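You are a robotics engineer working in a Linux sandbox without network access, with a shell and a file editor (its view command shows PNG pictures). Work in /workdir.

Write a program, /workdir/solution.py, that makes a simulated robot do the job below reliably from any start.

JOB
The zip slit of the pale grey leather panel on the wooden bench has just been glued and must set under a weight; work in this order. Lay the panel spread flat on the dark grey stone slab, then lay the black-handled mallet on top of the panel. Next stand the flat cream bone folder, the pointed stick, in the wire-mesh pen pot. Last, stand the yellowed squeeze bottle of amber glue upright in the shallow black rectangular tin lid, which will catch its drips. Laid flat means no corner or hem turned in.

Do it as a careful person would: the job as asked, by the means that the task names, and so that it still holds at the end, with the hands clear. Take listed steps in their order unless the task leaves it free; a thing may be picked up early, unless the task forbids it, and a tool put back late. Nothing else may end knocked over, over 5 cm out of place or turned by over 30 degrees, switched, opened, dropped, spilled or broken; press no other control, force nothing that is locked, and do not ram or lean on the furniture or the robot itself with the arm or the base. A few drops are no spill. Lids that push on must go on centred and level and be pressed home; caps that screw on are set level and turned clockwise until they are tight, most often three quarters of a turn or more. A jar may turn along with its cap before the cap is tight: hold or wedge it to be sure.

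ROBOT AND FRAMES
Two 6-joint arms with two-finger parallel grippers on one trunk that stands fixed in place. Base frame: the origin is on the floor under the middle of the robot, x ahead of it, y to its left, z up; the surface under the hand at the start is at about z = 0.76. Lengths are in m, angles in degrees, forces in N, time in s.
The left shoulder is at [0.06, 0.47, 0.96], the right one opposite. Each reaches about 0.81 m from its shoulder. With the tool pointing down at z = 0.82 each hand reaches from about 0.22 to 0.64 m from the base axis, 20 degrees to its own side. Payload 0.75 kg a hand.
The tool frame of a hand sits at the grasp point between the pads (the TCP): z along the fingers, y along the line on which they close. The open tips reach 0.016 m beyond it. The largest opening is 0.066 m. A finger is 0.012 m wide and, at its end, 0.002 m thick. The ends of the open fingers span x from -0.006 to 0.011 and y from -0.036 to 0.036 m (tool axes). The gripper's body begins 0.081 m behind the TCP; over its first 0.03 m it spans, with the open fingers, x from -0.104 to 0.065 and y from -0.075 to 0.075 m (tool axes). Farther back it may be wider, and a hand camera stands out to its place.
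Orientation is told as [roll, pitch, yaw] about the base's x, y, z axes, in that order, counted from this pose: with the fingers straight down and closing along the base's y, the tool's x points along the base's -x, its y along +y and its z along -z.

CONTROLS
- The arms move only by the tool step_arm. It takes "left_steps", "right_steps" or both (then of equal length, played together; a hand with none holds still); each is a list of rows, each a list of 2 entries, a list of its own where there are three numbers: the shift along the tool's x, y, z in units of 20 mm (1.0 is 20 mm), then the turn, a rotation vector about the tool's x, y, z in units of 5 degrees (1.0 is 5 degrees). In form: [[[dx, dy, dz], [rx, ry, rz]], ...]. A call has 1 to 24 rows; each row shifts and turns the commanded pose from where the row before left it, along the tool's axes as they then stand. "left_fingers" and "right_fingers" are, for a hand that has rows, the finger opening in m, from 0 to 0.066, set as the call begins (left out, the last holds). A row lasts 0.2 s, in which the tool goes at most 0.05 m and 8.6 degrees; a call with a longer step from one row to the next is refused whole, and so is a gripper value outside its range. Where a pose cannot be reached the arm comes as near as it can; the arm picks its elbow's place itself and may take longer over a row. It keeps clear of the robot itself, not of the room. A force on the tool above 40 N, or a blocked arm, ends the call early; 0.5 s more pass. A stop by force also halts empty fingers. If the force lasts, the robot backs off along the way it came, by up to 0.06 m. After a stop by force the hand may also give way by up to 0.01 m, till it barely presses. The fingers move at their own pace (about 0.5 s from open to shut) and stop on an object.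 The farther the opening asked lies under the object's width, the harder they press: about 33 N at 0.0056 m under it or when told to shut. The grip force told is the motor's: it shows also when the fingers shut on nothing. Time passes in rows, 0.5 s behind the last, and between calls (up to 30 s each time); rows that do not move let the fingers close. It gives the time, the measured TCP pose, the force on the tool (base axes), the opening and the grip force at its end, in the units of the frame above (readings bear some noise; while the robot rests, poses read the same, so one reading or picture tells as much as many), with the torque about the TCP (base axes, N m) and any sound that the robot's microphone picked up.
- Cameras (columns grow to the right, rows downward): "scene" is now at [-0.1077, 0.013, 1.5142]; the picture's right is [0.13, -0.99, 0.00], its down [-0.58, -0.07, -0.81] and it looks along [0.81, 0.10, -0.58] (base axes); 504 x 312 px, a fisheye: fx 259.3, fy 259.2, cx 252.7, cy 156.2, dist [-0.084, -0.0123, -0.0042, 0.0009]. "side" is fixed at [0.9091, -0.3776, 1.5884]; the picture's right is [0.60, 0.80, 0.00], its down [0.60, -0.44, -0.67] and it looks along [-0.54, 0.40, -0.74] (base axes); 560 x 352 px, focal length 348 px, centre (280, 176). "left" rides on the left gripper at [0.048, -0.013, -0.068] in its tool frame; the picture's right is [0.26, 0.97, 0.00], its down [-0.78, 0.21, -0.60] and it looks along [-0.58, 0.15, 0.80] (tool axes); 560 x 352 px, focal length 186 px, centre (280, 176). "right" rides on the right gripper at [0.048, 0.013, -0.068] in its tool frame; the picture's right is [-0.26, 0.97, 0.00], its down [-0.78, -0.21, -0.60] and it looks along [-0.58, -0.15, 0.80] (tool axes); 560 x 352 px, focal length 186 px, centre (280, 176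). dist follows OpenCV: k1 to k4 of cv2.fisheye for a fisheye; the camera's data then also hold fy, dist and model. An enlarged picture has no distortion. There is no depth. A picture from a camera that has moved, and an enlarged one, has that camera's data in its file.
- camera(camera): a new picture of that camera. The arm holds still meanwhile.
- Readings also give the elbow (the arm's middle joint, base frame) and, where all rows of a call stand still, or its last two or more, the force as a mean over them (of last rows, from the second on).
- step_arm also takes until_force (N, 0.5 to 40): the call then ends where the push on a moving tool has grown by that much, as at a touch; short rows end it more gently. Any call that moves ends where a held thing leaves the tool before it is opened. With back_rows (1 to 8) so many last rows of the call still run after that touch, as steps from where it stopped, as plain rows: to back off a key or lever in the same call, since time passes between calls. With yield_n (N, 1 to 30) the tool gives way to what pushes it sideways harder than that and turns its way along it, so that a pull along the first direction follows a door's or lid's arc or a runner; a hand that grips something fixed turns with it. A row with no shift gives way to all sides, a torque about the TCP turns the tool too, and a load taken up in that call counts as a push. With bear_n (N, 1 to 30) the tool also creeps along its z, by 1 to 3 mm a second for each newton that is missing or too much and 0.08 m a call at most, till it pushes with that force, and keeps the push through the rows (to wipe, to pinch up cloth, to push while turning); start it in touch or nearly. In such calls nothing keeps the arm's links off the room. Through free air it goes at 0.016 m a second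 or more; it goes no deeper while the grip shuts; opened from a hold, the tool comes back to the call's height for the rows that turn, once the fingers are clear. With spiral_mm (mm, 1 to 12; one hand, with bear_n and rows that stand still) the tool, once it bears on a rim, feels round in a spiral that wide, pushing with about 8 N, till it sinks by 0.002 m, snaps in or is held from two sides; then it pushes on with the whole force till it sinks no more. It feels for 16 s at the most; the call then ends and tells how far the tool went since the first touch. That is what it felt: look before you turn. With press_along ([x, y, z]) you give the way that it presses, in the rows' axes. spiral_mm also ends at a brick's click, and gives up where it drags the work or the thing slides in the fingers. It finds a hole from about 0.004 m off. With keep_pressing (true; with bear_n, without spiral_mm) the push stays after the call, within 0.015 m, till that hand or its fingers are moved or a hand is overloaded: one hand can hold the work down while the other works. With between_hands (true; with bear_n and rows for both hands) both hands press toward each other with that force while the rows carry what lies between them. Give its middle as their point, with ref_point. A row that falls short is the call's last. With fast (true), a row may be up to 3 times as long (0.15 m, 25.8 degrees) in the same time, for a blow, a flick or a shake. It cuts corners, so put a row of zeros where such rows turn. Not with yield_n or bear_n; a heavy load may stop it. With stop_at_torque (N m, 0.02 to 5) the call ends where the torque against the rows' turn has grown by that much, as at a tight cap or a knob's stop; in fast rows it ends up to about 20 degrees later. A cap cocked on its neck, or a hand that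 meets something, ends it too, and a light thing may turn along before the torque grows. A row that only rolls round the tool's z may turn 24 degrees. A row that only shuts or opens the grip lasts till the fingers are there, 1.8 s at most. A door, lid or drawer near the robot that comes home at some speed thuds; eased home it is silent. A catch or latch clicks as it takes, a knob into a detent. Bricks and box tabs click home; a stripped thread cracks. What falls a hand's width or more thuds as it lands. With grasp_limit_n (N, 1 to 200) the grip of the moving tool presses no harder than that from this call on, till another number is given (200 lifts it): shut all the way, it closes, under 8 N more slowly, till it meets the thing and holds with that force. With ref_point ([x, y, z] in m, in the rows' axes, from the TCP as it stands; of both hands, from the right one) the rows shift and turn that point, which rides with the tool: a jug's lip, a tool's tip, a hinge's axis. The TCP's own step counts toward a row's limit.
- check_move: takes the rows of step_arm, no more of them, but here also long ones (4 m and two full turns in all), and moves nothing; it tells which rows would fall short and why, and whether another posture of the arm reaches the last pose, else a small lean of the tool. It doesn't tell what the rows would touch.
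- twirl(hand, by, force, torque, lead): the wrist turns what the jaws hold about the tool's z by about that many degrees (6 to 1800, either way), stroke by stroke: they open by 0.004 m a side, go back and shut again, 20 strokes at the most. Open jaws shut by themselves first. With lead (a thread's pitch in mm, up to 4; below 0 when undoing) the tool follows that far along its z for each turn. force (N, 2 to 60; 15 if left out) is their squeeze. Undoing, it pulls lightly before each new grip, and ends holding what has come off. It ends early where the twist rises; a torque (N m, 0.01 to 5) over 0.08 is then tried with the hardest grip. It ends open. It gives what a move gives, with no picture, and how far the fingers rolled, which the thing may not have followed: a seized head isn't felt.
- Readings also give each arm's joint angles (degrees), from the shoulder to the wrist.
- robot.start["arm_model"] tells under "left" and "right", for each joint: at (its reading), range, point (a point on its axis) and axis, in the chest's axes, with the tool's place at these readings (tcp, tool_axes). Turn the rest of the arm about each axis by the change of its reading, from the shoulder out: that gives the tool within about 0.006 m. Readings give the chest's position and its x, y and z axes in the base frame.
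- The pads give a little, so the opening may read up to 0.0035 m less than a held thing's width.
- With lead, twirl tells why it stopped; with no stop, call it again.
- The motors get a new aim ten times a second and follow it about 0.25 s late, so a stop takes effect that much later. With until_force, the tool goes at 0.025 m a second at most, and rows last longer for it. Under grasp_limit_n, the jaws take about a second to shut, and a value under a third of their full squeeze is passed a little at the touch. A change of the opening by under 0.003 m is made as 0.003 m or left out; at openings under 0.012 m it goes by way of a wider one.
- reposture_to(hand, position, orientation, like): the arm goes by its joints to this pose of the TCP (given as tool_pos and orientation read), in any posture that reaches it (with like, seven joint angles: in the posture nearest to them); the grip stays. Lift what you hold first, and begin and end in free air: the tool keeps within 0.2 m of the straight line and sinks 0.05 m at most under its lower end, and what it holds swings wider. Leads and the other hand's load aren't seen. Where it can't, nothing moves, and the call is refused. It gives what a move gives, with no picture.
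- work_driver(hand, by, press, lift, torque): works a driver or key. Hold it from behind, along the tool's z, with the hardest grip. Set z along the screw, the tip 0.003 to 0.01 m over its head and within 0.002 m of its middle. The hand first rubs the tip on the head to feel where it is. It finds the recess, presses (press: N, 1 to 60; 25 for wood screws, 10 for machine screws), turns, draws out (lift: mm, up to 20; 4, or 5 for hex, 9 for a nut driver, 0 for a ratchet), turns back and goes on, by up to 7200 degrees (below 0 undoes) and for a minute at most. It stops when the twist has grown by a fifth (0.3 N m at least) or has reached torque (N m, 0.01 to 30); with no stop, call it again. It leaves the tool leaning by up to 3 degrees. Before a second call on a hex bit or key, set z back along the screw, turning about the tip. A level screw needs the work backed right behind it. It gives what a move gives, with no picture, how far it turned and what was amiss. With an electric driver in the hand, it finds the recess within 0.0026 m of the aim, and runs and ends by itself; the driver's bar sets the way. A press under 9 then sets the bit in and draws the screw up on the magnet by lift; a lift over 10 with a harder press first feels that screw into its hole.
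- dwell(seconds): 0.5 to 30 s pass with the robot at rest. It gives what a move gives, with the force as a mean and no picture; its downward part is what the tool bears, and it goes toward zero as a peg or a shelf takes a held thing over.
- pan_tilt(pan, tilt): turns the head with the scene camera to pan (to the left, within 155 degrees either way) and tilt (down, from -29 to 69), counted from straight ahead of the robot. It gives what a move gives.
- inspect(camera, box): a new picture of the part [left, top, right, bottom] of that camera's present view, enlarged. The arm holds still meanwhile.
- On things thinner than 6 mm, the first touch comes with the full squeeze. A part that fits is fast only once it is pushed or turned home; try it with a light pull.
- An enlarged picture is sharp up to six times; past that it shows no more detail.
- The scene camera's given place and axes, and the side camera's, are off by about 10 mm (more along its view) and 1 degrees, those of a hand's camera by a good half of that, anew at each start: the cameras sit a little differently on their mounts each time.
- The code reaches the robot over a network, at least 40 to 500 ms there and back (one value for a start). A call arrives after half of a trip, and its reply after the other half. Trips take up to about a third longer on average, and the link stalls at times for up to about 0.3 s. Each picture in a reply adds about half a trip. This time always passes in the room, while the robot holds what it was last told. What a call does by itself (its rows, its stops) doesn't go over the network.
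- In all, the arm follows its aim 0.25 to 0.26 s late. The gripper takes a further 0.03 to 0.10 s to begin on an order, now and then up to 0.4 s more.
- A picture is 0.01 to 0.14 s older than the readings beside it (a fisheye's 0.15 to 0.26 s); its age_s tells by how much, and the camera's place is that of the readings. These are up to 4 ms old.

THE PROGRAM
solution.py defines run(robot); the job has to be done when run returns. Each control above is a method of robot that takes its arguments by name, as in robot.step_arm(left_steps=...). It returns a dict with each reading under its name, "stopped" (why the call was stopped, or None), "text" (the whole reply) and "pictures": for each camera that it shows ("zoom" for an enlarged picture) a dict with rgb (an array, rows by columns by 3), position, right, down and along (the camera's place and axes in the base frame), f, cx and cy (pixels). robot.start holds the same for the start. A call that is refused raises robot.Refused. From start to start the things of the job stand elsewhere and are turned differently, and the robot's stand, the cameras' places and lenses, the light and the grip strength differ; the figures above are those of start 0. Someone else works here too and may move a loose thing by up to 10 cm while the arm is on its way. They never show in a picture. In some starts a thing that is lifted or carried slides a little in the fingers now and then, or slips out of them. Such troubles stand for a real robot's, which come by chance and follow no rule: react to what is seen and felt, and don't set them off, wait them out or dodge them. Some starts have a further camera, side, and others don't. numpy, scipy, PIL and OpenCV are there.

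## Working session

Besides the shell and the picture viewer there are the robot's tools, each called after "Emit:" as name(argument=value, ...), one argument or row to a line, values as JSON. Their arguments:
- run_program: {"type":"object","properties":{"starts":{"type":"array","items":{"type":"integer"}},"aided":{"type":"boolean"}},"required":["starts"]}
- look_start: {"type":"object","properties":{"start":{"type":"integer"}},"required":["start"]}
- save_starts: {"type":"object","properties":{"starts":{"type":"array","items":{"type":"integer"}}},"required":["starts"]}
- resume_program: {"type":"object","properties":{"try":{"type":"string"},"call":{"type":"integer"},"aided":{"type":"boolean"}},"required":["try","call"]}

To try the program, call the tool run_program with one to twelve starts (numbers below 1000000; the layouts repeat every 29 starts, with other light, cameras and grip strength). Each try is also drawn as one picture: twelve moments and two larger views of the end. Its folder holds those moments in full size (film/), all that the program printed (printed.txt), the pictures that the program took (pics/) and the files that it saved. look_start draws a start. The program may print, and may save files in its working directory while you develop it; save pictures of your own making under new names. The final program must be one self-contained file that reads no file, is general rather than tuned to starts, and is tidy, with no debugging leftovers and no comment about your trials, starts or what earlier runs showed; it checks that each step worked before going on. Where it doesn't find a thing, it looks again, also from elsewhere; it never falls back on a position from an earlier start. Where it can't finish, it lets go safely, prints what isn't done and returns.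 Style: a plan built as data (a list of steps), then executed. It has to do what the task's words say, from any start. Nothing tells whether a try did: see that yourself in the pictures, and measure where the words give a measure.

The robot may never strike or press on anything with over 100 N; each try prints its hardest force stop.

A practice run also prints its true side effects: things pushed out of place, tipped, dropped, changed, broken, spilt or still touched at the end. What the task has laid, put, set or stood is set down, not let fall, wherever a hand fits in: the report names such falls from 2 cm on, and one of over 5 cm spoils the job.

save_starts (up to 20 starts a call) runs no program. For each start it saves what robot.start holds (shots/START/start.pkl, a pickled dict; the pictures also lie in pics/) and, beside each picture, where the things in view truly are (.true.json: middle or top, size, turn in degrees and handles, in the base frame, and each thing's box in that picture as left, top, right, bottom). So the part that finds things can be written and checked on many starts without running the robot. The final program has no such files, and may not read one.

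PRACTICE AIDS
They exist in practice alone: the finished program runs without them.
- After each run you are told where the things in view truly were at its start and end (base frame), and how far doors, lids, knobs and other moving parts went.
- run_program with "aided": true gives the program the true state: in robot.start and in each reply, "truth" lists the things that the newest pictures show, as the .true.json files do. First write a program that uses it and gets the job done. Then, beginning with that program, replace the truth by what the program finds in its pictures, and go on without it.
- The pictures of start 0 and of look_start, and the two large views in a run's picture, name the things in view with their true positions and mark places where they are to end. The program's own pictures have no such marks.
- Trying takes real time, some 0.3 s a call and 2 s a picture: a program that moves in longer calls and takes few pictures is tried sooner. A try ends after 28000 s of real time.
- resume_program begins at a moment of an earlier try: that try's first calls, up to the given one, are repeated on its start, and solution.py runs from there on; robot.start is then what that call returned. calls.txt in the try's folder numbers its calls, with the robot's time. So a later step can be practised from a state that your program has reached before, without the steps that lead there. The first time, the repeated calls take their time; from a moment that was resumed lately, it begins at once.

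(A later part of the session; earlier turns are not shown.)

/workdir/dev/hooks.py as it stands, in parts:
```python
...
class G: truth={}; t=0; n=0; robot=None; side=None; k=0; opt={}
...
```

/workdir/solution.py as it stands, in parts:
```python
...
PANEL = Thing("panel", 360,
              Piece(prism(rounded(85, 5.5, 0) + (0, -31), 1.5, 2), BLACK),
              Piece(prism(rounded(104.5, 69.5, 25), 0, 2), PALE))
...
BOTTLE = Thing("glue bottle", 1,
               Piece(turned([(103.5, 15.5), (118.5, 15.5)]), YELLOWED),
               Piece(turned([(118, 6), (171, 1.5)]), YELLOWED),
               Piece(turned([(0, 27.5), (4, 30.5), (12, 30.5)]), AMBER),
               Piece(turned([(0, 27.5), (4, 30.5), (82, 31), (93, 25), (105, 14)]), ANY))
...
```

```bash
cd /workdir && cat src/50_scene.py
```

```text
# ---------------------------------------------------------------- keeping track of the things

LEVEL_AXES = np.eye(3)[:2]


def lattice(reach, step, *axes):
    """All shifts along these axes, in steps, out to reach either way."""
    marks = np.arange(-reach, reach + step / 2, step)
    return np.array(list(product(marks, repeat=len(axes)))) @ np.array(axes)


def turned_about(pose, point, turn):
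    pivot = Pose(point, rot_about(turn))
    return pivot * pose.shifted(-pivot.p)


def level(place, yaw):
    return Pose(place, rot_z(yaw))


def leaning_folder(yaw, lean, gap=0.0):
    """The folder's pose in the pot's axes: its point on the floor, its face this far from the rim."""
    foot = 0.092 * np.tan(np.radians(lean)) - 0.033 + gap
    return (level([0, 0, 0], yaw) * Pose([foot, 0, FLOOR_THICKNESS], rot_y(90 - lean))
            * Pose([-FOLDER_HALF, 0, -0.0035]))


class Draped(Thing):
    """The panel's shape, bent to follow the heights that a function gives."""

    def __init__(self, heights):
        self.heights = heights
        super().__init__(PANEL.name, PANEL.period, *PANEL.pieces)

    def outline(self, pose, eye, spacing):
        points, normals, colours = PANEL.outline(pose, eye, spacing)
        points[:, 2] += self.heights(points) - pose.p[2]
        return points, normals, colours


class Scene:
    """Where the things were last seen."""

    def __init__(self, arms, eyes):
        self.arms, self.eyes = arms, eyes
        self.poses, self.support = {}, {}
        self.top_view = self.bench = None

    def __getitem__(self, thing):
        if thing not in self.poses:
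            raise Failed(f"the {thing.name} was not found")
        return self.poses[thing]

    def without(self, *things):
        return {thing: pose for thing, pose in self.poses.items() if thing not in things}

    def inset(self, thing, point):
        """How far a point lies inside a thing's outline, seen from above."""
        if thing not in self.poses:
            return np.full(np.shape(point)[:-1], -np.inf)
        piece = thing.pieces[-1]
        walls = abs(piece.normals[:, 2]) < 0.5
        local = self[thing].inverse().apply(point) * (1, 1, 0)
        return -(local @ piece.normals[walls].T + piece.depths[walls]).max(axis=-1)

    def ground(self, thing, points):
        """The height of what would bear a thing at these points."""
        heights = BENCH_Z + 0 * points[..., 0]
        if thing in (MALLET, FOLDER, BOTTLE):
            heights += (SLAB_TOP - BENCH_Z) * (self.inset(SLAB, points) > 0)
            in_lid = self.inset(LID, points) > 0
            heights += (FLOOR_THICKNESS if thing is BOTTLE else LID.corners[:, 2].max()) * in_lid
            heights += PANEL_THICKNESS * (self.inset(PANEL, points) > 0)
        return heights

    def drape(self, points):
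        """The height at these points of a panel that hangs over the slab's edge."""
        beyond = -self.inset(SLAB, points)
        return SLAB_TOP - np.interp(beyond, (0.005, 0.03, 0.075, 0.1), (0, 0.007, 0.026, 0.03))

    def settled(self, thing, place, yaw):
        """The pose in which a thing comes to rest here, level or propped up on an edge."""
        pose = level(place, yaw)
        if thing is PANEL and self.inset(SLAB, pose.apply(PANEL.skin)).max() > 0.004:
            return pose.at_height(self.drape(pose.apply([PINCH_SPOT, PINCH_SPOT * (-1, 1, 1)])).max())
        if thing not in UNDERSIDES:
            return pose.at_height(self.ground(thing, pose.p))
        marks, gaps = np.transpose(UNDERSIDES[thing]) / 1000
        along = np.arange(marks[0], marks[-1] + 0.001, 0.001)
        needed = self.ground(thing, pose.p + along[:, None] * pose.R[:, 0])
        slopes = np.linspace(-0.4, 0.4, 81)
        heights = np.max(needed - np.interp(along, marks, gaps) - np.outer(slopes, along), axis=1)
        balance = MALLET_BALANCE[0] if thing is MALLET else 0
        best = np.argmin(heights + slopes * balance)
        return pose.at_height(heights[best]) * Pose([0, 0, 0], rot_y(-bearing([1, slopes[best]])))

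    def keep(self, thing, pose, support):
        """Notes a fitted pose if the pictures bear it out. Gives None if they can't tell."""
        if np.isnan(support):
            return None
        found = support > (0.45 if thing is PANEL else 0.65)
        if found:
            self.poses[thing], self.support[thing] = pose, support
        return found

    def locate(self, thing, guess, views):
        """Looks for a resting thing near a guessed pose."""
        others = self.without(thing)
        if guess.R[2, 2] < 0.9:
            return self.keep(thing, *fit(thing, guess, views, LOOSE, others))
        ray, yaw = views[0].pose.p - guess.p, bearing(guess.R[:, 0])
        height = self.settled(thing, guess.p, yaw).p[2]
        place = guess.p + ray / ray[2] * (height - guess.p[2])
        poses = [self.settled(thing, place, yaw + turn)
                 for turn in (0, -2.5, 2.5, -5, 5, -8, 8)[:thing.period]]
        shape = Draped(self.drape) if thing is PANEL and height > BENCH_Z else thing
        _, guess = best_match(shape, views, poses, lattice(0.012, 0.002, *LEVEL_AXES), 0.002)
        pose, support = fit(shape, guess, views, RESTING, others)
        if thing is BOTTLE and support < 0.9 and self.meets_an_edge(pose):
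            poses = [turned_about(pose, pose.p + 0.05 * UP, tilt * heading(way)).shifted(0.005 * UP)
                     for tilt in (5, 10, 15, 20) for way in range(0, 360, 30)]
            _, guess = best_match(thing, views, poses, lattice(0.016, 0.002, *LEVEL_AXES), 0.002)
            tilted = fit(thing, guess, views, TILTED, others)
            if tilted[1] > support + 0.08:
                pose, support = tilted
        return self.keep(thing, pose, support)

    def meets_an_edge(self, bottle):
        return any(abs(self.inset(thing, bottle.p)) < 0.034 for thing in (LID, SLAB))

    def locate_in_pot(self, view):
        """Looks for the folder leaning in the pen pot."""
        poses = [self[POT] * leaning_folder(yaw, lean)
                 for yaw in range(0, 360, 10) for lean in (14, 20, 25, 30, 35)]
        score, guess = best_match(FOLDER, [view], poses, lattice(0.009, 0.003, *LEVEL_AXES), 0.003)
        return score > 0.55 and self.locate(FOLDER, guess, [view])

    def has_room(self, thing, pose):
        """Whether a thing could be at this pose without lying inside one of the others."""
        points = pose.apply(thing.skin)
        return all(np.mean(other.distance(place, points) < -0.004) < 0.15
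                   for other, place in self.without(thing).items())

    def search(self, thing, view, area):
        if thing is FOLDER and POT in self.poses and self.locate_in_pot(view):
            return True
        for score, guess in sorted(guesses(thing, view, area), key=first, reverse=True)[:3]:
            if score > 0.3 and self.locate(thing, guess, [view]):
                if self.has_room(thing, self[thing]):
                    return True
                del self.poses[thing]
        return False

    def survey(self, held=None):
        """Looks over the whole bench. A thing that an arm hides is taken to be where it was."""
        self.top_view = Grid.mosaic(self.eyes.survey())
        wood = cv2.erode(np.uint8(bare_wood(self.top_view.rgb)), np.ones((9, 9), np.uint8))
        self.bench = cv2.fillConvexPoly(wood * 0, cv2.convexHull(cv2.findNonZero(wood)), 1) > 0
        self.bench &= Grid.within(vec(0.25, -0.1, 0), 0.7)
        for thing, pose in self.without(held).items():
            if held and self.stays(thing, [self.top_view]):
                continue
            if pose.R[2, 2] < 0.9 or self.locate(thing, pose, [self.top_view]) is False:
                del self.poses[thing]
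        for thing in THINGS:
            if thing not in self.poses:
                self.search(thing, self.top_view, self.bench)

    def views_of(self, thing, pose, arm):
        return [self.eyes.head(pose.apply(thing.middle), thing.radius + 0.04), self.eyes.hand(arm)]

    def confirm(self, thing, arm):
        """The thing's pose, from a fresh look with the head and a hand."""
        if self.locate(thing, self[thing], self.views_of(thing, self[thing], arm)) is False:
            raise Moved(f"the {thing.name} is no longer where it was")
        return self[thing]

    def stays(self, thing, views):
        """Whether what these views show of a thing agrees with where it was last seen."""
        _, support = fit(thing, self[thing], views, RESTING / 100, self.without(thing))
        return np.isnan(support) or support > 0.65 * self.support[thing]

    def has_stayed(self, thing, arm):
        return self.stays(thing, self.views_of(thing, self[thing], arm))

    def grip_seen(self, thing, arm, grip):
        """The tool's pose on the thing that it holds, as the cameras show it now."""
        tool, others = arm.pose, self.without(thing)
        guess, pads = tool * grip.inverse(), grip.backed(-0.008).p
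        views = self.views_of(thing, guess, arm)
        pose, support = fit(thing, guess, views, HELD[thing], others, pads)
        if support < 0.85:
            poses = [turned_about(guess, guess.apply(pads), angle * tool.R[:, 1])
                     for angle in range(-42, 43, 3)]
            shifts = lattice(0.03, 0.002, guess.R[:, 2 if thing is BOTTLE else 0])
            slid = fit(thing, best_match(thing, views, poses, shifts, 0.003)[1], views, HELD[thing],
                       others, pads)
            if slid[1] > support + 0.1:
                pose, support = slid
        return pose.inverse() * tool if support > 0.6 else grip


# ---------------------------------------------------------------- planning

APPROACH = 0.05
LIFT = 0.03
HOIST_REACH = 0.62
BASE_PLATE = Piece(prism(rounded(175, 700, 0), 700, 834), ANY)


def as_balls(points):
    return np.pad(points, ((0, 0), (0, 1)))


def clearance(balls, obstacles):
    """The narrowest gap between these balls and the things or the robot's base."""
    middles, radii = balls[:, :3], balls[:, 3]
    gaps = [np.min(BASE_PLATE.distance(middles) - radii)]
    for thing, pose in obstacles.items():
        near = np.linalg.norm(middles - pose.apply(thing.middle), axis=1) < thing.radius + 0.1
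        if near.any():
            gaps.append(np.min(thing.distance(pose, middles[near]) - radii[near]))
    return min(gaps)


def awkwardness(arm, pose, opening, obstacles):
    """The cost of gripping or letting go at this pose; infinite where it can't be done."""
    stops = pose, pose.backed(APPROACH / 2), pose.backed(APPROACH), pose.shifted(1.5 * LIFT * UP)
    leeway = min(map(arm.leeway, stops)) if arm.leeway(pose) > 1 else 0
    if leeway < 1:
        return np.inf
    balls = np.vstack([arm.balls(stop, opening) for stop in stops])
    body = balls[balls[:, 3] > 0.015]
    gap = min(clearance(balls, obstacles), np.min(body[:, 2] - body[:, 3]) - BENCH_Z)
    if gap < 0.002:
        return np.inf
    stretch = max(STRETCHED - arm.linkage.inverse(pose)[2], 0)
    misses = sum(np.all(np.less(pose.gap(miss), (0.03, 10))) for miss in arm.misses)
    return (2000 * max(0.02 - gap, 0) + max(22 - leeway, 0) ** 2 / 8 + stretch + stretch ** 2 / 15
            + 100 * misses)


def moves(arms, source, grips, targets, opening, obstacles):
    """Yields (cost, arm, grip, target) for a thing that lies at source, the cheapest first."""
    holds = [(cost + awkwardness(arm, source * grip, opening, obstacles), arm, grip)
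             for arm, (cost, grip) in product(arms, grips)]
    return placings([hold for hold in holds if hold[0] < np.inf], source, targets, opening, obstacles)


def placings(holds, source, targets, opening, obstacles):
    """Yields (cost, arm, grip, target) for these costed holds on a thing, the cheapest first."""
    queue = []
    for (cost, arm, grip), (extra, target) in product(holds, targets):
        heappush(queue, (cost + extra, len(queue), False, arm, grip, target))
    while queue:
        cost, order, complete, arm, grip, target = heappop(queue)
        if complete:
            yield cost, arm, grip, target
            continue
        cost += awkwardness(arm, target * grip, opening, obstacles)
        if cost < np.inf:
            turns = arm.linkage.inverse(target * grip) - arm.linkage.inverse(source * grip)
            cost += 0.15 * abs(turns).sum()
            heappush(queue, (cost, order, True, arm, grip, target))


def raised(arm, pose, height):
    """The pose at this height at least, drawn in toward the shoulder as far as the reach asks."""
    pose = pose.at_height(max(pose.p[2], height))
    inward = heading(bearing(arm.linkage.shoulder - pose.p))
    tries = (pose.shifted(distance * inward) for distance in np.arange(0, 0.2, 0.01))
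    return next((pose for pose in tries if arm.leeway(pose) > 1), pose)


def chained(legs):
    return None if None in legs else [pose for leg in legs for pose in leg]


def empty_route(arm, start, goal, obstacles):
    """Poses that take an empty hand over the top of everything."""
    routes = []
    for height in (0.99, 1.04, 0.94):
        up, over = raised(arm, start, height), raised(arm, goal, height)
        for across in (arm.line, arm.swing):
            poses = chained([arm.line(start, up) or arm.swing(start, up), across(up, over),
                             arm.line(over, goal)])
            if poses:
                gap = clearance(np.vstack([arm.balls(pose, 0.04) for pose in poses]), obstacles)
                routes.append((len(poses) + 3000 * max(0.025 - gap, 0), poses))
    if not routes:
        raise Failed(f"the {arm.side} hand has no way to {goal.p.round(2)}")
    return min(routes, key=first)[1]


def loaded_balls(arm, poses, thing, grip):
    load = grip.inverse().apply(thing.skin)
    return np.vstack([part for pose in poses
                      for part in (arm.balls(pose, 0.02), as_balls(pose.apply(load)))])


def loaded_route(arm, start, goal, thing, grip, obstacles):
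    """Poses that carry a thing as low as is clear, or None. Only the folder may tip on the way."""
    def gap_along(poses):
        balls = loaded_balls(arm, poses, thing, grip)
        return min(clearance(balls, obstacles), np.min(balls[:, 2] - balls[:, 3]) - BENCH_Z + 0.008)

    wanted = min(0.025, gap_along([start, goal]) - 0.003)
    aside = heading(bearing(goal.p - start.p) + 90)
    for height in min(start.p[2], goal.p[2]) + np.arange(0, 0.3, 0.02):
        up, over = raised(arm, start, height), raised(arm, goal, height)
        ways = [arm.line(up, over, 0.02, 5, bulge * aside) for bulge in (0, 0.05, -0.05, 0.1, -0.1)]
        if thing is FOLDER:
            ways.append(arm.swing(up, over, 0.02, 5))
        for way in ways:
            poses = way and chained([arm.line(start, up, 0.02), way, arm.line(over, goal, 0.02)])
            if poses and gap_along(poses) > wanted:
                return poses
    return None


def grip_at(point, yaw, pitch, roll=0, depth=0.0):
    """A tool pose that has this point between the pads, depth beyond the TCP.

    The fingers lean toward the bearing yaw by pitch and sideways by roll. Both ways round.
    """
    axes = rot_z(yaw) @ rot_x(roll) @ rot_y(-pitch) @ FINGERS_DOWN
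    return [Pose(point, axes @ rot_z(flip)).backed(depth) for flip in (0, 180)]


def tip_height(grip, opening):
    """The height of the lowest corner of the open fingertips."""
    half = opening / 2 + 0.002
    return grip.apply(list(product((-0.006, 0.006), (-half, half), [TIP_REACH])))[:, 2].min()


def standoff(thing, grip):
    """How far back from its grip a hand that leans sideways must be to open fully."""
    gain = (tip_height(grip, OPENING[thing]) - tip_height(grip, SNUG[thing])) / grip.R[2, 2]
    return gain if gain > 0.002 else 0.0


def low_grips(point, opening, height, pitches, rolls=(0,)):
    """Costed grips across a lying thing, with the fingertips this high over its ground."""
    return [(abs(pitch) + 1.5 * abs(roll),
             grip.backed((tip_height(grip, opening) - height) / grip.R[2, 2]))
            for pitch in pitches for roll in rolls for grip in grip_at(point, 0, pitch, roll)]


# The fingers' opening on the way in, where they are deepest, and as told for a full squeeze
OPENING = {PANEL: 0.04, MALLET: 0.03, FOLDER: 0.034, BOTTLE: 0.056}
SNUG = {**OPENING, MALLET: 0.019}
SHUT = {MALLET: 0.0, FOLDER: 0.0, BOTTLE: 0.022}
GRIPS = {
    MALLET: low_grips(MALLET_BALANCE, SNUG[MALLET], 0.002, range(-40, 41, 10), range(-40, 41, 8)),
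    FOLDER: [(35 - pitch + 1000 * (along + 0.056), grip)
             for pitch in range(-35, 36, 7) for along in (-0.056, -0.04, 0, 0.035)
             for _, grip in low_grips([along, 0, 0.004], SNUG[FOLDER], 0.0005, [pitch])],
    BOTTLE: [(abs(pitch - 20) / 2, grip) for yaw in range(0, 360, 12)
             for pitch in (10, 22, 34, 46, 56, 64, 72, 80)
             for grip in grip_at([0, 0, 0.113], yaw, pitch, depth=0.007)],
}
```

```bash
cd /workdir && cat src/60_job.py; cat dev/hooks.py
```

```text
# ---------------------------------------------------------------- moving things

class Load:
    """A thing in a hand; grip is the tool's pose in the thing's axes."""

    def __init__(self, scene, arm, thing, grip):
        self.scene, self.arm, self.thing, self.grip = scene, arm, thing, grip
        self.origin = scene[thing]

    def track(self):
        self.arm.check_hold(self.thing)
        self.scene.poses[self.thing] = self.arm.pose * self.grip.inverse()

    def look(self):
        """Sees how the thing now sits in the fingers."""
        self.track()
        self.grip = self.scene.grip_seen(self.thing, self.arm, self.grip)
        self.track()

    def draw_in(self):
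        """Slides a heavy thing along the bench to where the shoulder has the strength to raise it."""
        arm, obstacles = self.arm, self.scene.without(self.thing)
        start = self.origin * self.grip
        inward = bearing(arm.linkage.shoulder - start.p)
        ends = [start]
        for turn in (0, -25, 25, -50, 50):
            end = start
            while arm.reach(end) > HOIST_REACH:
                end = end.shifted(0.005 * heading(inward + turn))
                balls = loaded_balls(arm, [end], self.thing, self.grip)
                if arm.leeway(end) < 3 or clearance(balls, obstacles) < 0.02:
                    break
                ends.append(end)
        shift = min(ends, key=lambda end: max(arm.reach(end), HOIST_REACH)).p - start.p
        if shift.any():
            arm.play(rows_between(arm.pose, arm.pose.shifted(shift), np.linalg.norm(shift) / 0.004))
            self.track()
            self.origin = self.scene[self.thing].at_height(self.origin.p[2])

    def lift(self):
        self.track()
        if self.thing is MALLET and self.origin.p[2] < BENCH_Z + 0.002:
            self.draw_in()
        for _ in range(2):
            self.arm.move((self.origin * self.grip).shifted(LIFT * UP), step=0.008)
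        self.look()

    def route_to(self, target, hover):
        goal = (target * self.grip).shifted(hover * UP)
        return loaded_route(self.arm, self.arm.pose, goal, self.thing, self.grip,
                            self.scene.without(self.thing))

    def carry(self, targets, hover):
        """Brings the thing over the best of these costed targets, and gives that one."""
        arm, thing = self.arm, self.thing
        options = placings([(0, arm, self.grip)], arm.pose * self.grip.inverse(), targets,
                           SNUG[thing], self.scene.without(thing, PANEL))
        for *_, target in islice(options, 12):
            route = self.route_to(target, hover)
            if route:
                arm.follow(route)
                self.track()
                return target
        raise Failed(f"there is no clear way for the {thing.name}")

    def set_down(self, target):
        """Lowers the thing till it bears on its ground, and lets go."""
        self.look()
        arm, goal = self.arm, target * self.grip
        for height, step in ((0.016, 0.008), (0.006, 0.004), (-0.002, 0.002)):
            arm.move(goal.shifted(height * UP), step=step, turn=3)
        if arm.pose.p[2] > goal.p[2] + 0.002:
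            arm.move(goal, step=0.002)
        if standoff(self.thing, self.grip):
            arm.fingers(SNUG[self.thing])
            arm.move(goal.backed(standoff(self.thing, self.grip)))
        arm.fingers(OPENING[self.thing])
        self.scene.poses[self.thing] = target
        arm.move(goal.backed(APPROACH), step=0.015)


# x and y (to the hand's own side) of the places from which the hands look for what the head misses
LOOKOUTS = [(0.32, 0.3), (0.5, 0.3), (0.45, 0.08), (0.3, 0.08)]


class Job:
    """The robot's arms, its cameras and what they have seen, with the moves that all steps share."""

    def __init__(self, robot):
        self.arms = [Arm(robot, side) for side in ("left", "right")]
        self.eyes = Eyes(robot, self.arms)
        self.scene = Scene(self.arms, self.eyes)
        self.troubles = (Failed, robot.Refused)
        self.load = None

    def travel(self, arm, goal, opening=None):
        arm.follow(empty_route(arm, arm.pose, goal, self.scene.poses), opening=opening)

    def rest(self):
        for arm in self.arms:
            if arm.pose.gap(rest_pose(arm))[0] > 0.04:
                self.travel(arm, rest_pose(arm))

    def look(self, needed):
        """Surveys the bench; what is needed and not seen is sought with the hands' cameras."""
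        scene = self.scene
        scene.survey()
        for arm, (x, y) in product(self.arms, LOOKOUTS):
            missing = [thing for thing in needed if thing not in scene.poses]
            if missing:
                self.travel(arm, Pose([x, y * arm.sign, 1.0], FINGERS_DOWN), FULL_OPEN)
                view = self.eyes.hand(arm)
                for thing in missing:
                    scene.search(thing, view, scene.bench & Grid.within(view.pose.p, 0.4))
                self.rest()

    def free_spots(self, thing, near):
        """Places of bare bench with room for a thing, the nearest first."""
        wood = cv2.medianBlur(np.uint8(bare_wood(self.scene.top_view.rgb)), 7)
        room = cv2.distanceTransform(wood, cv2.DIST_L2, 3) * Grid.CELL
        wanted = np.linalg.norm(thing.corners[:, :2], axis=1).max() + 0.02
        spots = Grid.places(30 * np.argwhere(room[::30, ::30] > wanted)[:, ::-1])
        return sorted(spots, key=lambda spot: np.linalg.norm(spot - near))

    def put_back(self):
        """Sets down what a hand still holds: where it came from, or on a free spot nearby."""
        load, self.load = self.load, None
        if load and load.arm.holding:
            places = [load.origin] + [Pose(spot, load.origin.R)
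                                      for spot in self.free_spots(load.thing, load.origin.p)[:20]]
            targets = [(1000 * load.origin.gap(place)[0], place)
                       for place in places if self.scene.has_room(load.thing, place)]
            load.set_down(load.carry(targets, LIFT))

    def let_go(self):
        """Lowers whatever is still held till it touches, and opens the hand."""
        for arm in self.arms:
            if arm.holding:
                arm.play(rows_between(arm.pose, arm.pose.at_height(BENCH_Z + 0.03)), until_force=25)
                arm.fingers(arm.opening + 0.02)

    def plan_move(self, thing, source, targets, hover):
        """The arm, grip and target with which a thing goes from source to a target, or None."""
        obstacles = self.scene.without(thing, PANEL)
        options = moves(self.arms, source, GRIPS[thing], targets, SNUG[thing], obstacles)
        lowest, best = np.inf, None
        for cost, arm, grip, target in islice(options, 25):
            if cost > lowest - 5:
                break
            start, goal = (source * grip).shifted(LIFT * UP), (target * grip).shifted(hover * UP)
            route = loaded_route(arm, start, goal, thing, grip, obstacles)
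            if route:
                cost += 400 * (max(pose.p[2] for pose in route) - max(start.p[2], goal.p[2]))
                if cost < lowest:
                    lowest, best = cost, (arm, grip, target)
        return best

    def plan_relay(self, thing, targets, hover):
        """A move to a free spot from which the thing can then be taken to a target."""
        for spot in self.free_spots(thing, vec(0.52, -0.05, BENCH_Z))[:30]:
            good = [yaw for yaw in range(0, thing.period, 30)
                    if self.plan_move(thing, level(spot, yaw), targets, hover)]
            stops = [(0, level(spot, yaw)) for yaw in range(0, 360, 15) if yaw % thing.period in good]
            move = stops and self.plan_move(thing, self.scene[thing], stops, LIFT)
            if move:
                return move
        raise Failed(f"the {thing.name} is out of reach")

    def reach_for(self, arm, thing, grip, opening, short=0.0):
        """Brings the open hand to its grip, watching on the way that the thing stays in place."""
        goal = (self.scene[thing] * grip).backed(APPROACH)
        route = empty_route(arm, arm.pose, goal, self.scene.poses)
        near = [pose for pose in route if pose.gap(goal)[0] < 0.13]
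        for leg in route[:-len(near)], near[:len(near) // 2], near[len(near) // 2:]:
            arm.follow(leg, opening=opening)
            self.scene.confirm(thing, arm)
        arm.move((self.scene[thing] * grip).backed(0.032), step=0.012)
        arm.move((self.scene.confirm(thing, arm) * grip).backed(0.012), step=0.012)
        arm.move((self.scene[thing] * grip).backed(short + 0.004), step=0.004)
        arm.move((self.scene[thing] * grip).backed(short), step=0.002)

    def pick_up(self, arm, thing, grip):
        self.reach_for(arm, thing, grip, OPENING[thing], standoff(thing, grip))
        if standoff(thing, grip):
            arm.fingers(SNUG[thing])
            arm.move(self.scene[thing] * grip, step=0.002)
        arm.fingers(SHUT[thing])
        if not arm.holding:
            arm.misses.append(self.scene[thing] * grip)
        self.load = Load(self.scene, arm, thing, grip)
        self.load.lift()
        return self.load

    def move_thing(self, thing, base, targets, hover=LIFT):
        """Takes a thing to the best of the targets, which are costed poses in the axes of base."""
        scene = self.scene

        def placed():
            return [(cost, scene[base] * target) for cost, target in targets]

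        move = self.plan_move(thing, scene[thing], placed(), hover)
        arm, grip, target = move or self.plan_relay(thing, placed(), hover)
        load = self.pick_up(arm, thing, grip)
        for _ in range(3):
            scene.survey(held=thing)
            if not move:
                return load.set_down(load.carry([(0, target)], LIFT))
            target = load.carry(placed(), hover)
            if scene.has_stayed(base, arm):
                return load.set_down(target)
            load.carry([(0, load.origin)], LIFT)
        raise Moved(f"the {base.name} is no longer where it was")


# ---------------------------------------------------------------- the panel

PANEL_PITCHES = (0, -12, 12, -24, 24)

# Height, distance still to go and length of a row, for each leg on which the panel is laid down
LAYING_LEGS = [(0.05, 0.12, 0.012), (0.035, 0.03, 0.012), (0.02, 0, 0.008), (0.004, 0, 0.008)]


def panel_target(scene):
    """The middle of the slab, along the side of it that is nearest to the panel's own bearing."""
    yaw = bearing(scene[PANEL].R[:, 0])
    yaw += wrap(bearing(scene[SLAB].R[:, 0]) - yaw, 90)
    return level(scene[SLAB].p, yaw).at_height(SLAB_TOP)


def plan_panel_move(job, spot, yaws, targets):
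    """The arm, grip and target for moving the panel with both fingertips on it at a spot."""
    grips = low_grips([0, 0, 0], OPENING[PANEL], 0, PANEL_PITCHES)
    grips = [(3 * cost, level(spot, yaw) * grip) for cost, grip in grips for yaw in yaws]
    for _, *move in moves(job.arms, job.scene[PANEL], grips, targets, OPENING[PANEL],
                          job.scene.without(PANEL, SLAB)):
        return move
    raise Failed("the panel is out of reach")


def pull_panel_onto_slab(job):
    """Pinches up the end that is nearer the slab and draws it across, so that the rest trails flat."""
    scene = job.scene
    slab = scene[SLAB].at_height(SLAB_TOP)
    end = np.sign(scene[PANEL].inverse().apply(slab.p)[0])
    spots = [PINCH_SPOT * (share * end, 1, 1) for share in (1, 1.1, 0.85, 0.7, 0.55)]
    spot = max(spots, key=lambda spot: min(abs(scene.inset(SLAB, scene[PANEL].apply(spot))), 0.016))
    course = bearing(slab.p - scene[PANEL].apply(-spot))
    targets = []
    for yaw, pitch, short in product(range(0, 360, 90), PANEL_PITCHES, (0, 0.02, 0.04)):
        target = slab * level([0, 0, 0], yaw) * Pose([-end * short, 0, 0])
        swerve = abs(wrap(bearing(end * target.R[:, 0]) - course))
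        targets.append((2 * swerve + abs(pitch) + 1000 * short,
                        turned_about(target, target.apply(spot), pitch * target.R[:, 1])))
    arm, grip, target = plan_panel_move(job, spot, [0], targets)

    job.reach_for(arm, PANEL, grip, OPENING[PANEL], short=0.001)
    if not scene.has_stayed(SLAB, arm):
        raise Moved("the slab is no longer where it was")
    arm.press(22)
    arm.fingers(0.0)
    arm.move((scene[PANEL] * grip).at_height(SLAB_TOP + 0.07), step=0.012)
    goal, ahead = target * grip, heading(bearing(end * target.R[:, 0]))
    for height, to_go, step in LAYING_LEGS:
        arm.check_hold(PANEL)
        arm.move(goal.shifted(height * UP - to_go * ahead), step=step, turn=4)
    arm.fingers(OPENING[PANEL])
    smooth_crease(arm, goal)


def smooth_crease(arm, pinch):
    """Presses down the ridge that the pinch has left, with the shut fingertips."""
    arm.move(pinch.shifted(0.025 * UP), step=0.015)
    arm.fingers(0.004)
    arm.move(pinch.shifted(0.012 * UP), step=0.006)
    arm.move(pinch.shifted(0.001 * UP), step=0.003)
    arm.press(18)
    arm.move(pinch.backed(APPROACH), step=0.015)


def panel_is_on_slab(scene):
    return scene.inset(SLAB, scene[PANEL].p) > 0.04


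def centre_panel(job):
    """Slides the panel under two fingertips."""
    arm, grip, target = plan_panel_move(job, PINCH_SPOT * (0, 1, 1), [0, 45, 90, 135],
                                        [(0, panel_target(job.scene))])
    job.reach_for(arm, PANEL, grip, OPENING[PANEL], short=0.001)
    arm.play([STILL] * 3, bear_n=4)
    arm.move((target * grip).at_height(arm.pose.p[2]), step=0.004, turn=2, bear_n=4)
    arm.move(arm.pose.backed(APPROACH), step=0.015)


def panel_lies_flat(scene):
    distance, angle = scene[PANEL].gap(panel_target(scene))
    slack = 2 if MALLET in scene.poses and mallet_is_on_panel(scene) else 1
    return distance < 0.012 * slack and angle < 8 * slack and scene.support[PANEL] > 0.7


# ---------------------------------------------------------------- mallet, folder and bottle

def lay_mallet(job):
    """Its weight goes over the panel's middle, its head near the slit, its handle out of the way."""
    scene, targets = job.scene, []
    for yaw in range(0, 360, 10):
        target = level([0, 0, PANEL_THICKNESS], yaw) * Pose([-0.045, 0, 0])
        off_slit = abs(target.apply(MALLET_HEAD)[1] - SLIT_SIDE)
        shadow = (scene[PANEL] * target).at_height(BENCH_Z).apply(MALLET.skin)
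        crowding = max(0.08 - clearance(as_balls(shadow), scene.without(MALLET, PANEL, SLAB)), 0)
        targets.append((500 * off_slit + 40 * target.R[1, 0] ** 4 + 1500 * crowding, target))
    job.move_thing(MALLET, PANEL, targets)


def mallet_is_on_panel(scene):
    return scene.inset(PANEL, scene[MALLET].apply([MALLET.middle, MALLET_HEAD])).min() > 0.012


def stand_folder(job):
    targets = [(0, leaning_folder(yaw, 16, gap=0.005).shifted(0.003 * UP))
               for yaw in range(0, 360, 15)]
    job.move_thing(FOLDER, POT, targets, hover=0.12)


def folder_is_in_pot(scene):
    foot, top = sorted(scene[FOLDER].apply([[-FOLDER_HALF, 0, 0], [FOLDER_HALF, 0, 0]]),
                       key=lambda end: end[2])
    return scene.inset(POT, foot) > -0.008 and top[2] - foot[2] > 0.1


def stand_bottle(job):
    targets = [(0, level([0, 0, FLOOR_THICKNESS], yaw)) for yaw in range(0, 360, 15)]
    job.move_thing(BOTTLE, LID, targets)


def bottle_is_in_lid(scene):
    return scene.inset(LID, scene[BOTTLE].p) > 0.028


# ---------------------------------------------------------------- the plan

Step = namedtuple("Step", "what things do check")

PLAN = [
    Step("bring the panel onto the slab", (PANEL, SLAB), pull_panel_onto_slab, panel_is_on_slab),
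    Step("spread the panel flat on the slab", (PANEL, SLAB), centre_panel, panel_lies_flat),
    Step("lay the mallet on the panel", (MALLET, PANEL), lay_mallet, mallet_is_on_panel),
    Step("stand the bone folder in the pen pot", (FOLDER, POT), stand_folder, folder_is_in_pot),
    Step("stand the glue bottle in the tin lid", (BOTTLE, LID), stand_bottle, bottle_is_in_lid),
]
ATTEMPTS = 8


def is_done(job, step):
    return all(thing in job.scene.poses for thing in step.things) and step.check(job.scene)


def carry_out(job, step):
    """Tries a step till a look with empty hands shows it done."""
    for _ in range(ATTEMPTS):
        if is_done(job, step):
            break
        for action in (step.do, Job.put_back, Job.let_go, Job.rest, lambda job: job.look(step.things)):
            try:
                action(job)
            except job.troubles as trouble:
                print(f"While trying to {step.what}: {trouble}.")
    return is_done(job, step)


def run(robot):
    job = Job(robot)
    calibrate(job.arms, job.eyes)
    job.look(THINGS)
    for step in PLAN:
        if not carry_out(job, step):
            break
    left = [step.what for step in PLAN if not is_done(job, step)]
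    print("Not done: " + "; ".join(left) + "." if left else "The job is done.")


# ======== development hooks (never part of the final program)
import pickle, time, os, json
np.set_printoptions(precision=1,suppress=True,linewidth=200)
NAMES={SLAB:'granite slab',PANEL:'bag panel in work',LID:'lift-off lid of the ink pad',POT:'pen pot',BOTTLE:'used glue bottle',MALLET:'two-faced mallet',FOLDER:'blunt bone folder'}
class G: truth={}; t=0; n=0; robot=None; side=None; k=0; opt={}
def log(*a):
    with open('log.txt','a') as f: print('%.0f'%G.t,*a,file=f)
class Spy:
    def __init__(s,r): s.r=r; s.start=r.start; s.Refused=r.Refused; s.see(r.start)
    def see(s,rep):
        for t in rep.get('truth',[]):
            if 'centre' in t: G.truth[t['name']]=t
        G.t=rep.get('time',G.t)
        x=[l for l in rep.get('text','').split('\n') if l.startswith(('sound','heard','stopped','note')) or 'short' in l or 'thud' in l]
        if x: log('   !',' '.join(x)[:170])
    def __getattr__(s,n):
        def f(**k):
            rep=getattr(s.r,n)(**k); s.see(rep); return rep
        return f
def save(rgb,name):
    G.n+=1; cv2.imwrite('s%02d_%s.png'%(G.n,name),np.ascontiguousarray(rgb[:,:,::-1]))
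def snap(P,name,half=60):
    c=G.side
    if c is None or not G.opt.get('snap'): return
    u,v=View.of(c).project(np.array(P,float)); H,W=c['rgb'].shape[:2]
    u=np.clip(u,half,W-half); v=np.clip(v,half*.63,H-half*.63)
    save(G.robot.inspect(camera='side',box=[int(u-half),int(v-half*.62),int(u+half),int(v+half*.62)])['pictures']['zoom']['rgb'],name)
def versus(thing,P):
    if thing.name=='panel': thing=PANEL
    t=G.truth.get(NAMES[thing])
    if not t: return ''
    mid={PANEL:(0,-.006,.001),BOTTLE:(0,0,.059),MALLET:(0,0,.012),POT:(0,0,.049),FOLDER:(0,0,.0035)}.get(thing,thing.middle)
    d=1000*(P.apply(mid)-t['centre']); tl=np.degrees(np.arccos(np.clip(P.R[2,2],-1,1)))
    if thing is PANEL:
        o=np.array(t['own_corners']); return 'err %s %.1f top %s open %s cz %s'%(d,wrap(bearing(P.R[:,0])-90-bearing(o[2]+o[3]-o[0]-o[1])),t['top_z'],t['lies_open'],(1000*o[:,2]).astype(int))
    return 'err %s %.1f tilt %.0f/%s'%(d,wrap(bearing(P.R[:,0])-t['yaw'],min(90,thing.period)),tl,t['tilt'])
_fit=fit
def fit(thing,pose,views,spread,*r):
    P,sup=_fit(thing,pose,views,spread,*r); G.k+=1
    if len(views)>1 or sup<0.85 or thing.name in [t.name for t in G.opt.get('step',())]:
        log('  fit#%d'%G.k,thing.name,len(views),'held' if spread is not RESTING else '','%.2f'%sup,(1000*P.p).round(),'%.0f'%bearing(P.R[:,0]),versus(thing,P))
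    return P,sup
def pack(v): return dict(rgb=cv2.imencode('.png',np.uint8(v.rgb))[1],pose=(v.pose.p,v.pose.R),K=v.K,balls=v.arm_balls)
def dump(name,scene,**k):
    G.n+=1; pickle.dump(dict(k,poses={t.name:(p.p,p.R) for t,p in scene.poses.items()},truth=G.truth),open('d%03d_%s.pkl'%(G.n,name),'wb'))
_views_of=Scene.views_of
def views_of(s,thing,pose,arm):
    vs=_views_of(s,thing,pose,arm); P=arm.pose
    dump(thing.name.split()[-1],s,thing=thing.name,guess=(pose.p,pose.R),tool=(P.p,P.R),opening=arm.opening,squeeze=arm.squeeze,views=[pack(v) for v in vs]); return vs
Scene.views_of=views_of
_gs=Scene.grip_seen
def grip_seen(s,thing,arm,grip):
    r=_gs(s,thing,arm,grip); log('  HELD',thing.name,'before:',versus(thing,arm.pose*grip.inverse()),'after:',versus(thing,arm.pose*r.inverse()),'w%.1f'%(1000*arm.opening)); return r
Scene.grip_seen=grip_seen
_survey=Scene.survey
def survey(s,*a,**k):
    before={t.name:(p.p,p.R) for t,p in s.poses.items()}; t=time.process_time(); r=_survey(s,*a,**k)
    dump('survey',s,before=before,views=[pack(s.top_view)]); log('survey d%d missing'%G.n,[t.name for t in THINGS if t not in s.poses],'cpu %.0f'%(time.process_time()-t)); return r
Scene.survey=survey
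def state(a): return '%s %s F%s w%.1f'%(a.side[0],1000*a.pose.p,a.force.round(),1000*a.opening)
_follow=Arm.follow
def follow(a,poses,**o):
    try: return _follow(a,poses,**o)
    finally:
        if G.opt.get('moves') and poses: log('   mv',len(poses),state(a),'off',1000*(a.pose.p-poses[-1].p),'%.1f'%a.pose.gap(poses[-1])[1],'e%d'%a.read_joints[2])
        if a.squeeze>5 and G.opt.get('snap',0)>1: snap(a.pose.p,'mv')
        if G.opt.get('watch') and POT in G.opt.get('step',()): G.robot.camera(camera=a.side); log('     ',*[(G.truth[NAMES[t]]['centre'],G.truth[NAMES[t]]['tilt']) for t in (POT,FOLDER)])
Arm.follow=follow
_fingers=Arm.fingers
def fingers(a,w,**o):
    b=state(a); r=_fingers(a,w,**o); log('  fingers',b,'->',state(a)); snap(a.pose.p,'open' if w else 'shut'); return r
Arm.fingers=fingers
_play=Arm.play
def play(a,rows,opening=None,**o):
    D=G.opt.get('drop',{}); t=G.opt.get('step',[0])[0]
    if a.holding and D.get(t) and opening is None:
        run=np.cumsum([0.02*np.linalg.norm(r[0]) for r in rows]); k=int(np.searchsorted(run,D[t][0]))
        if D[t][0]<0:
            P=a.pose; k=len(rows); run=run*0
            for i,(d,w) in enumerate(rows):
                P=P*Pose(0.02*np.array(d),rot_about(5*np.array(w)))
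                if np.hypot(*(P.p-G.truth[NAMES[G.opt['step'][1]]]['centre'])[:2])<-D[t][0]: k=i; break
        if k<len(rows):
            D[t].pop(0); _play(a,rows[:k],**o); _play(a,rows[k:k+2],a.opening+0.012,**o); a.opening=0; log('DROP',t.name,state(a)); snap(a.pose.p*(1,1,0)+(0,0,.8),'drop',90); return 'dropped on purpose'
        if rows: D[t][0]-=run[-1]
    return _play(a,rows,opening,**o)
Arm.play=play
_calibrate=calibrate
def calibrate(arms,eyes):
    f='/workdir/dev/cal/%s.npy'%G.key
    if os.path.exists(f) and not G.opt.get('recal'):
        x=np.load(f).reshape(5,6); eyes.head_error=x[0]
        for i,a in enumerate(arms): a.offsets,a.mount_error=x[1+2*i:3+2*i]
        move_both(arms,[rest_pose(a) for a in arms])
    else:
        _calibrate(arms,eyes); np.save(os.path.basename(f),np.hstack([eyes.head_error]+[v for a in arms for v in (a.offsets,a.mount_error)]))
    log('cal',eyes.head_error,*[a.offsets for a in arms])
_mg=match_grain
def match_grain(v,r):
    m=_mg(v,r); log('  grain',m and len(m[0])); return m
_carry_out=carry_out
def carry_out(job,step,*a,**k):
    G.opt['step']=step.things; log('STEP',step.what); r=_carry_out(job,step,*a,**k); log('STEP ->',r); return r
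_run=run
def run(robot):
    G.robot=Spy(robot); G.side=robot.start['pictures'].get('side'); G.key='_'.join(map(str,robot.start['left_tool_pos']))
    G.sid=json.load(open('/workdir/dev/ids.json')).get(G.key); t=time.time()
    if 'tweak' in globals(): tweak()
    _run(G.robot); log('wall',time.time()-t,'cpu',time.process_time())
```

```bash
cd /workdir && cat > dev/t1.py <<'E'
def tweak():
    G.opt.update(snap=0,moves=1)
    G.opt['drop']={2:{PANEL:[.33],BOTTLE:[-.04]}}.get(G.sid,{})
E
cat src/*.py dev/hooks.py dev/t1.py > solution.py; nproc; python -c "import solution"
```

```text
2
```

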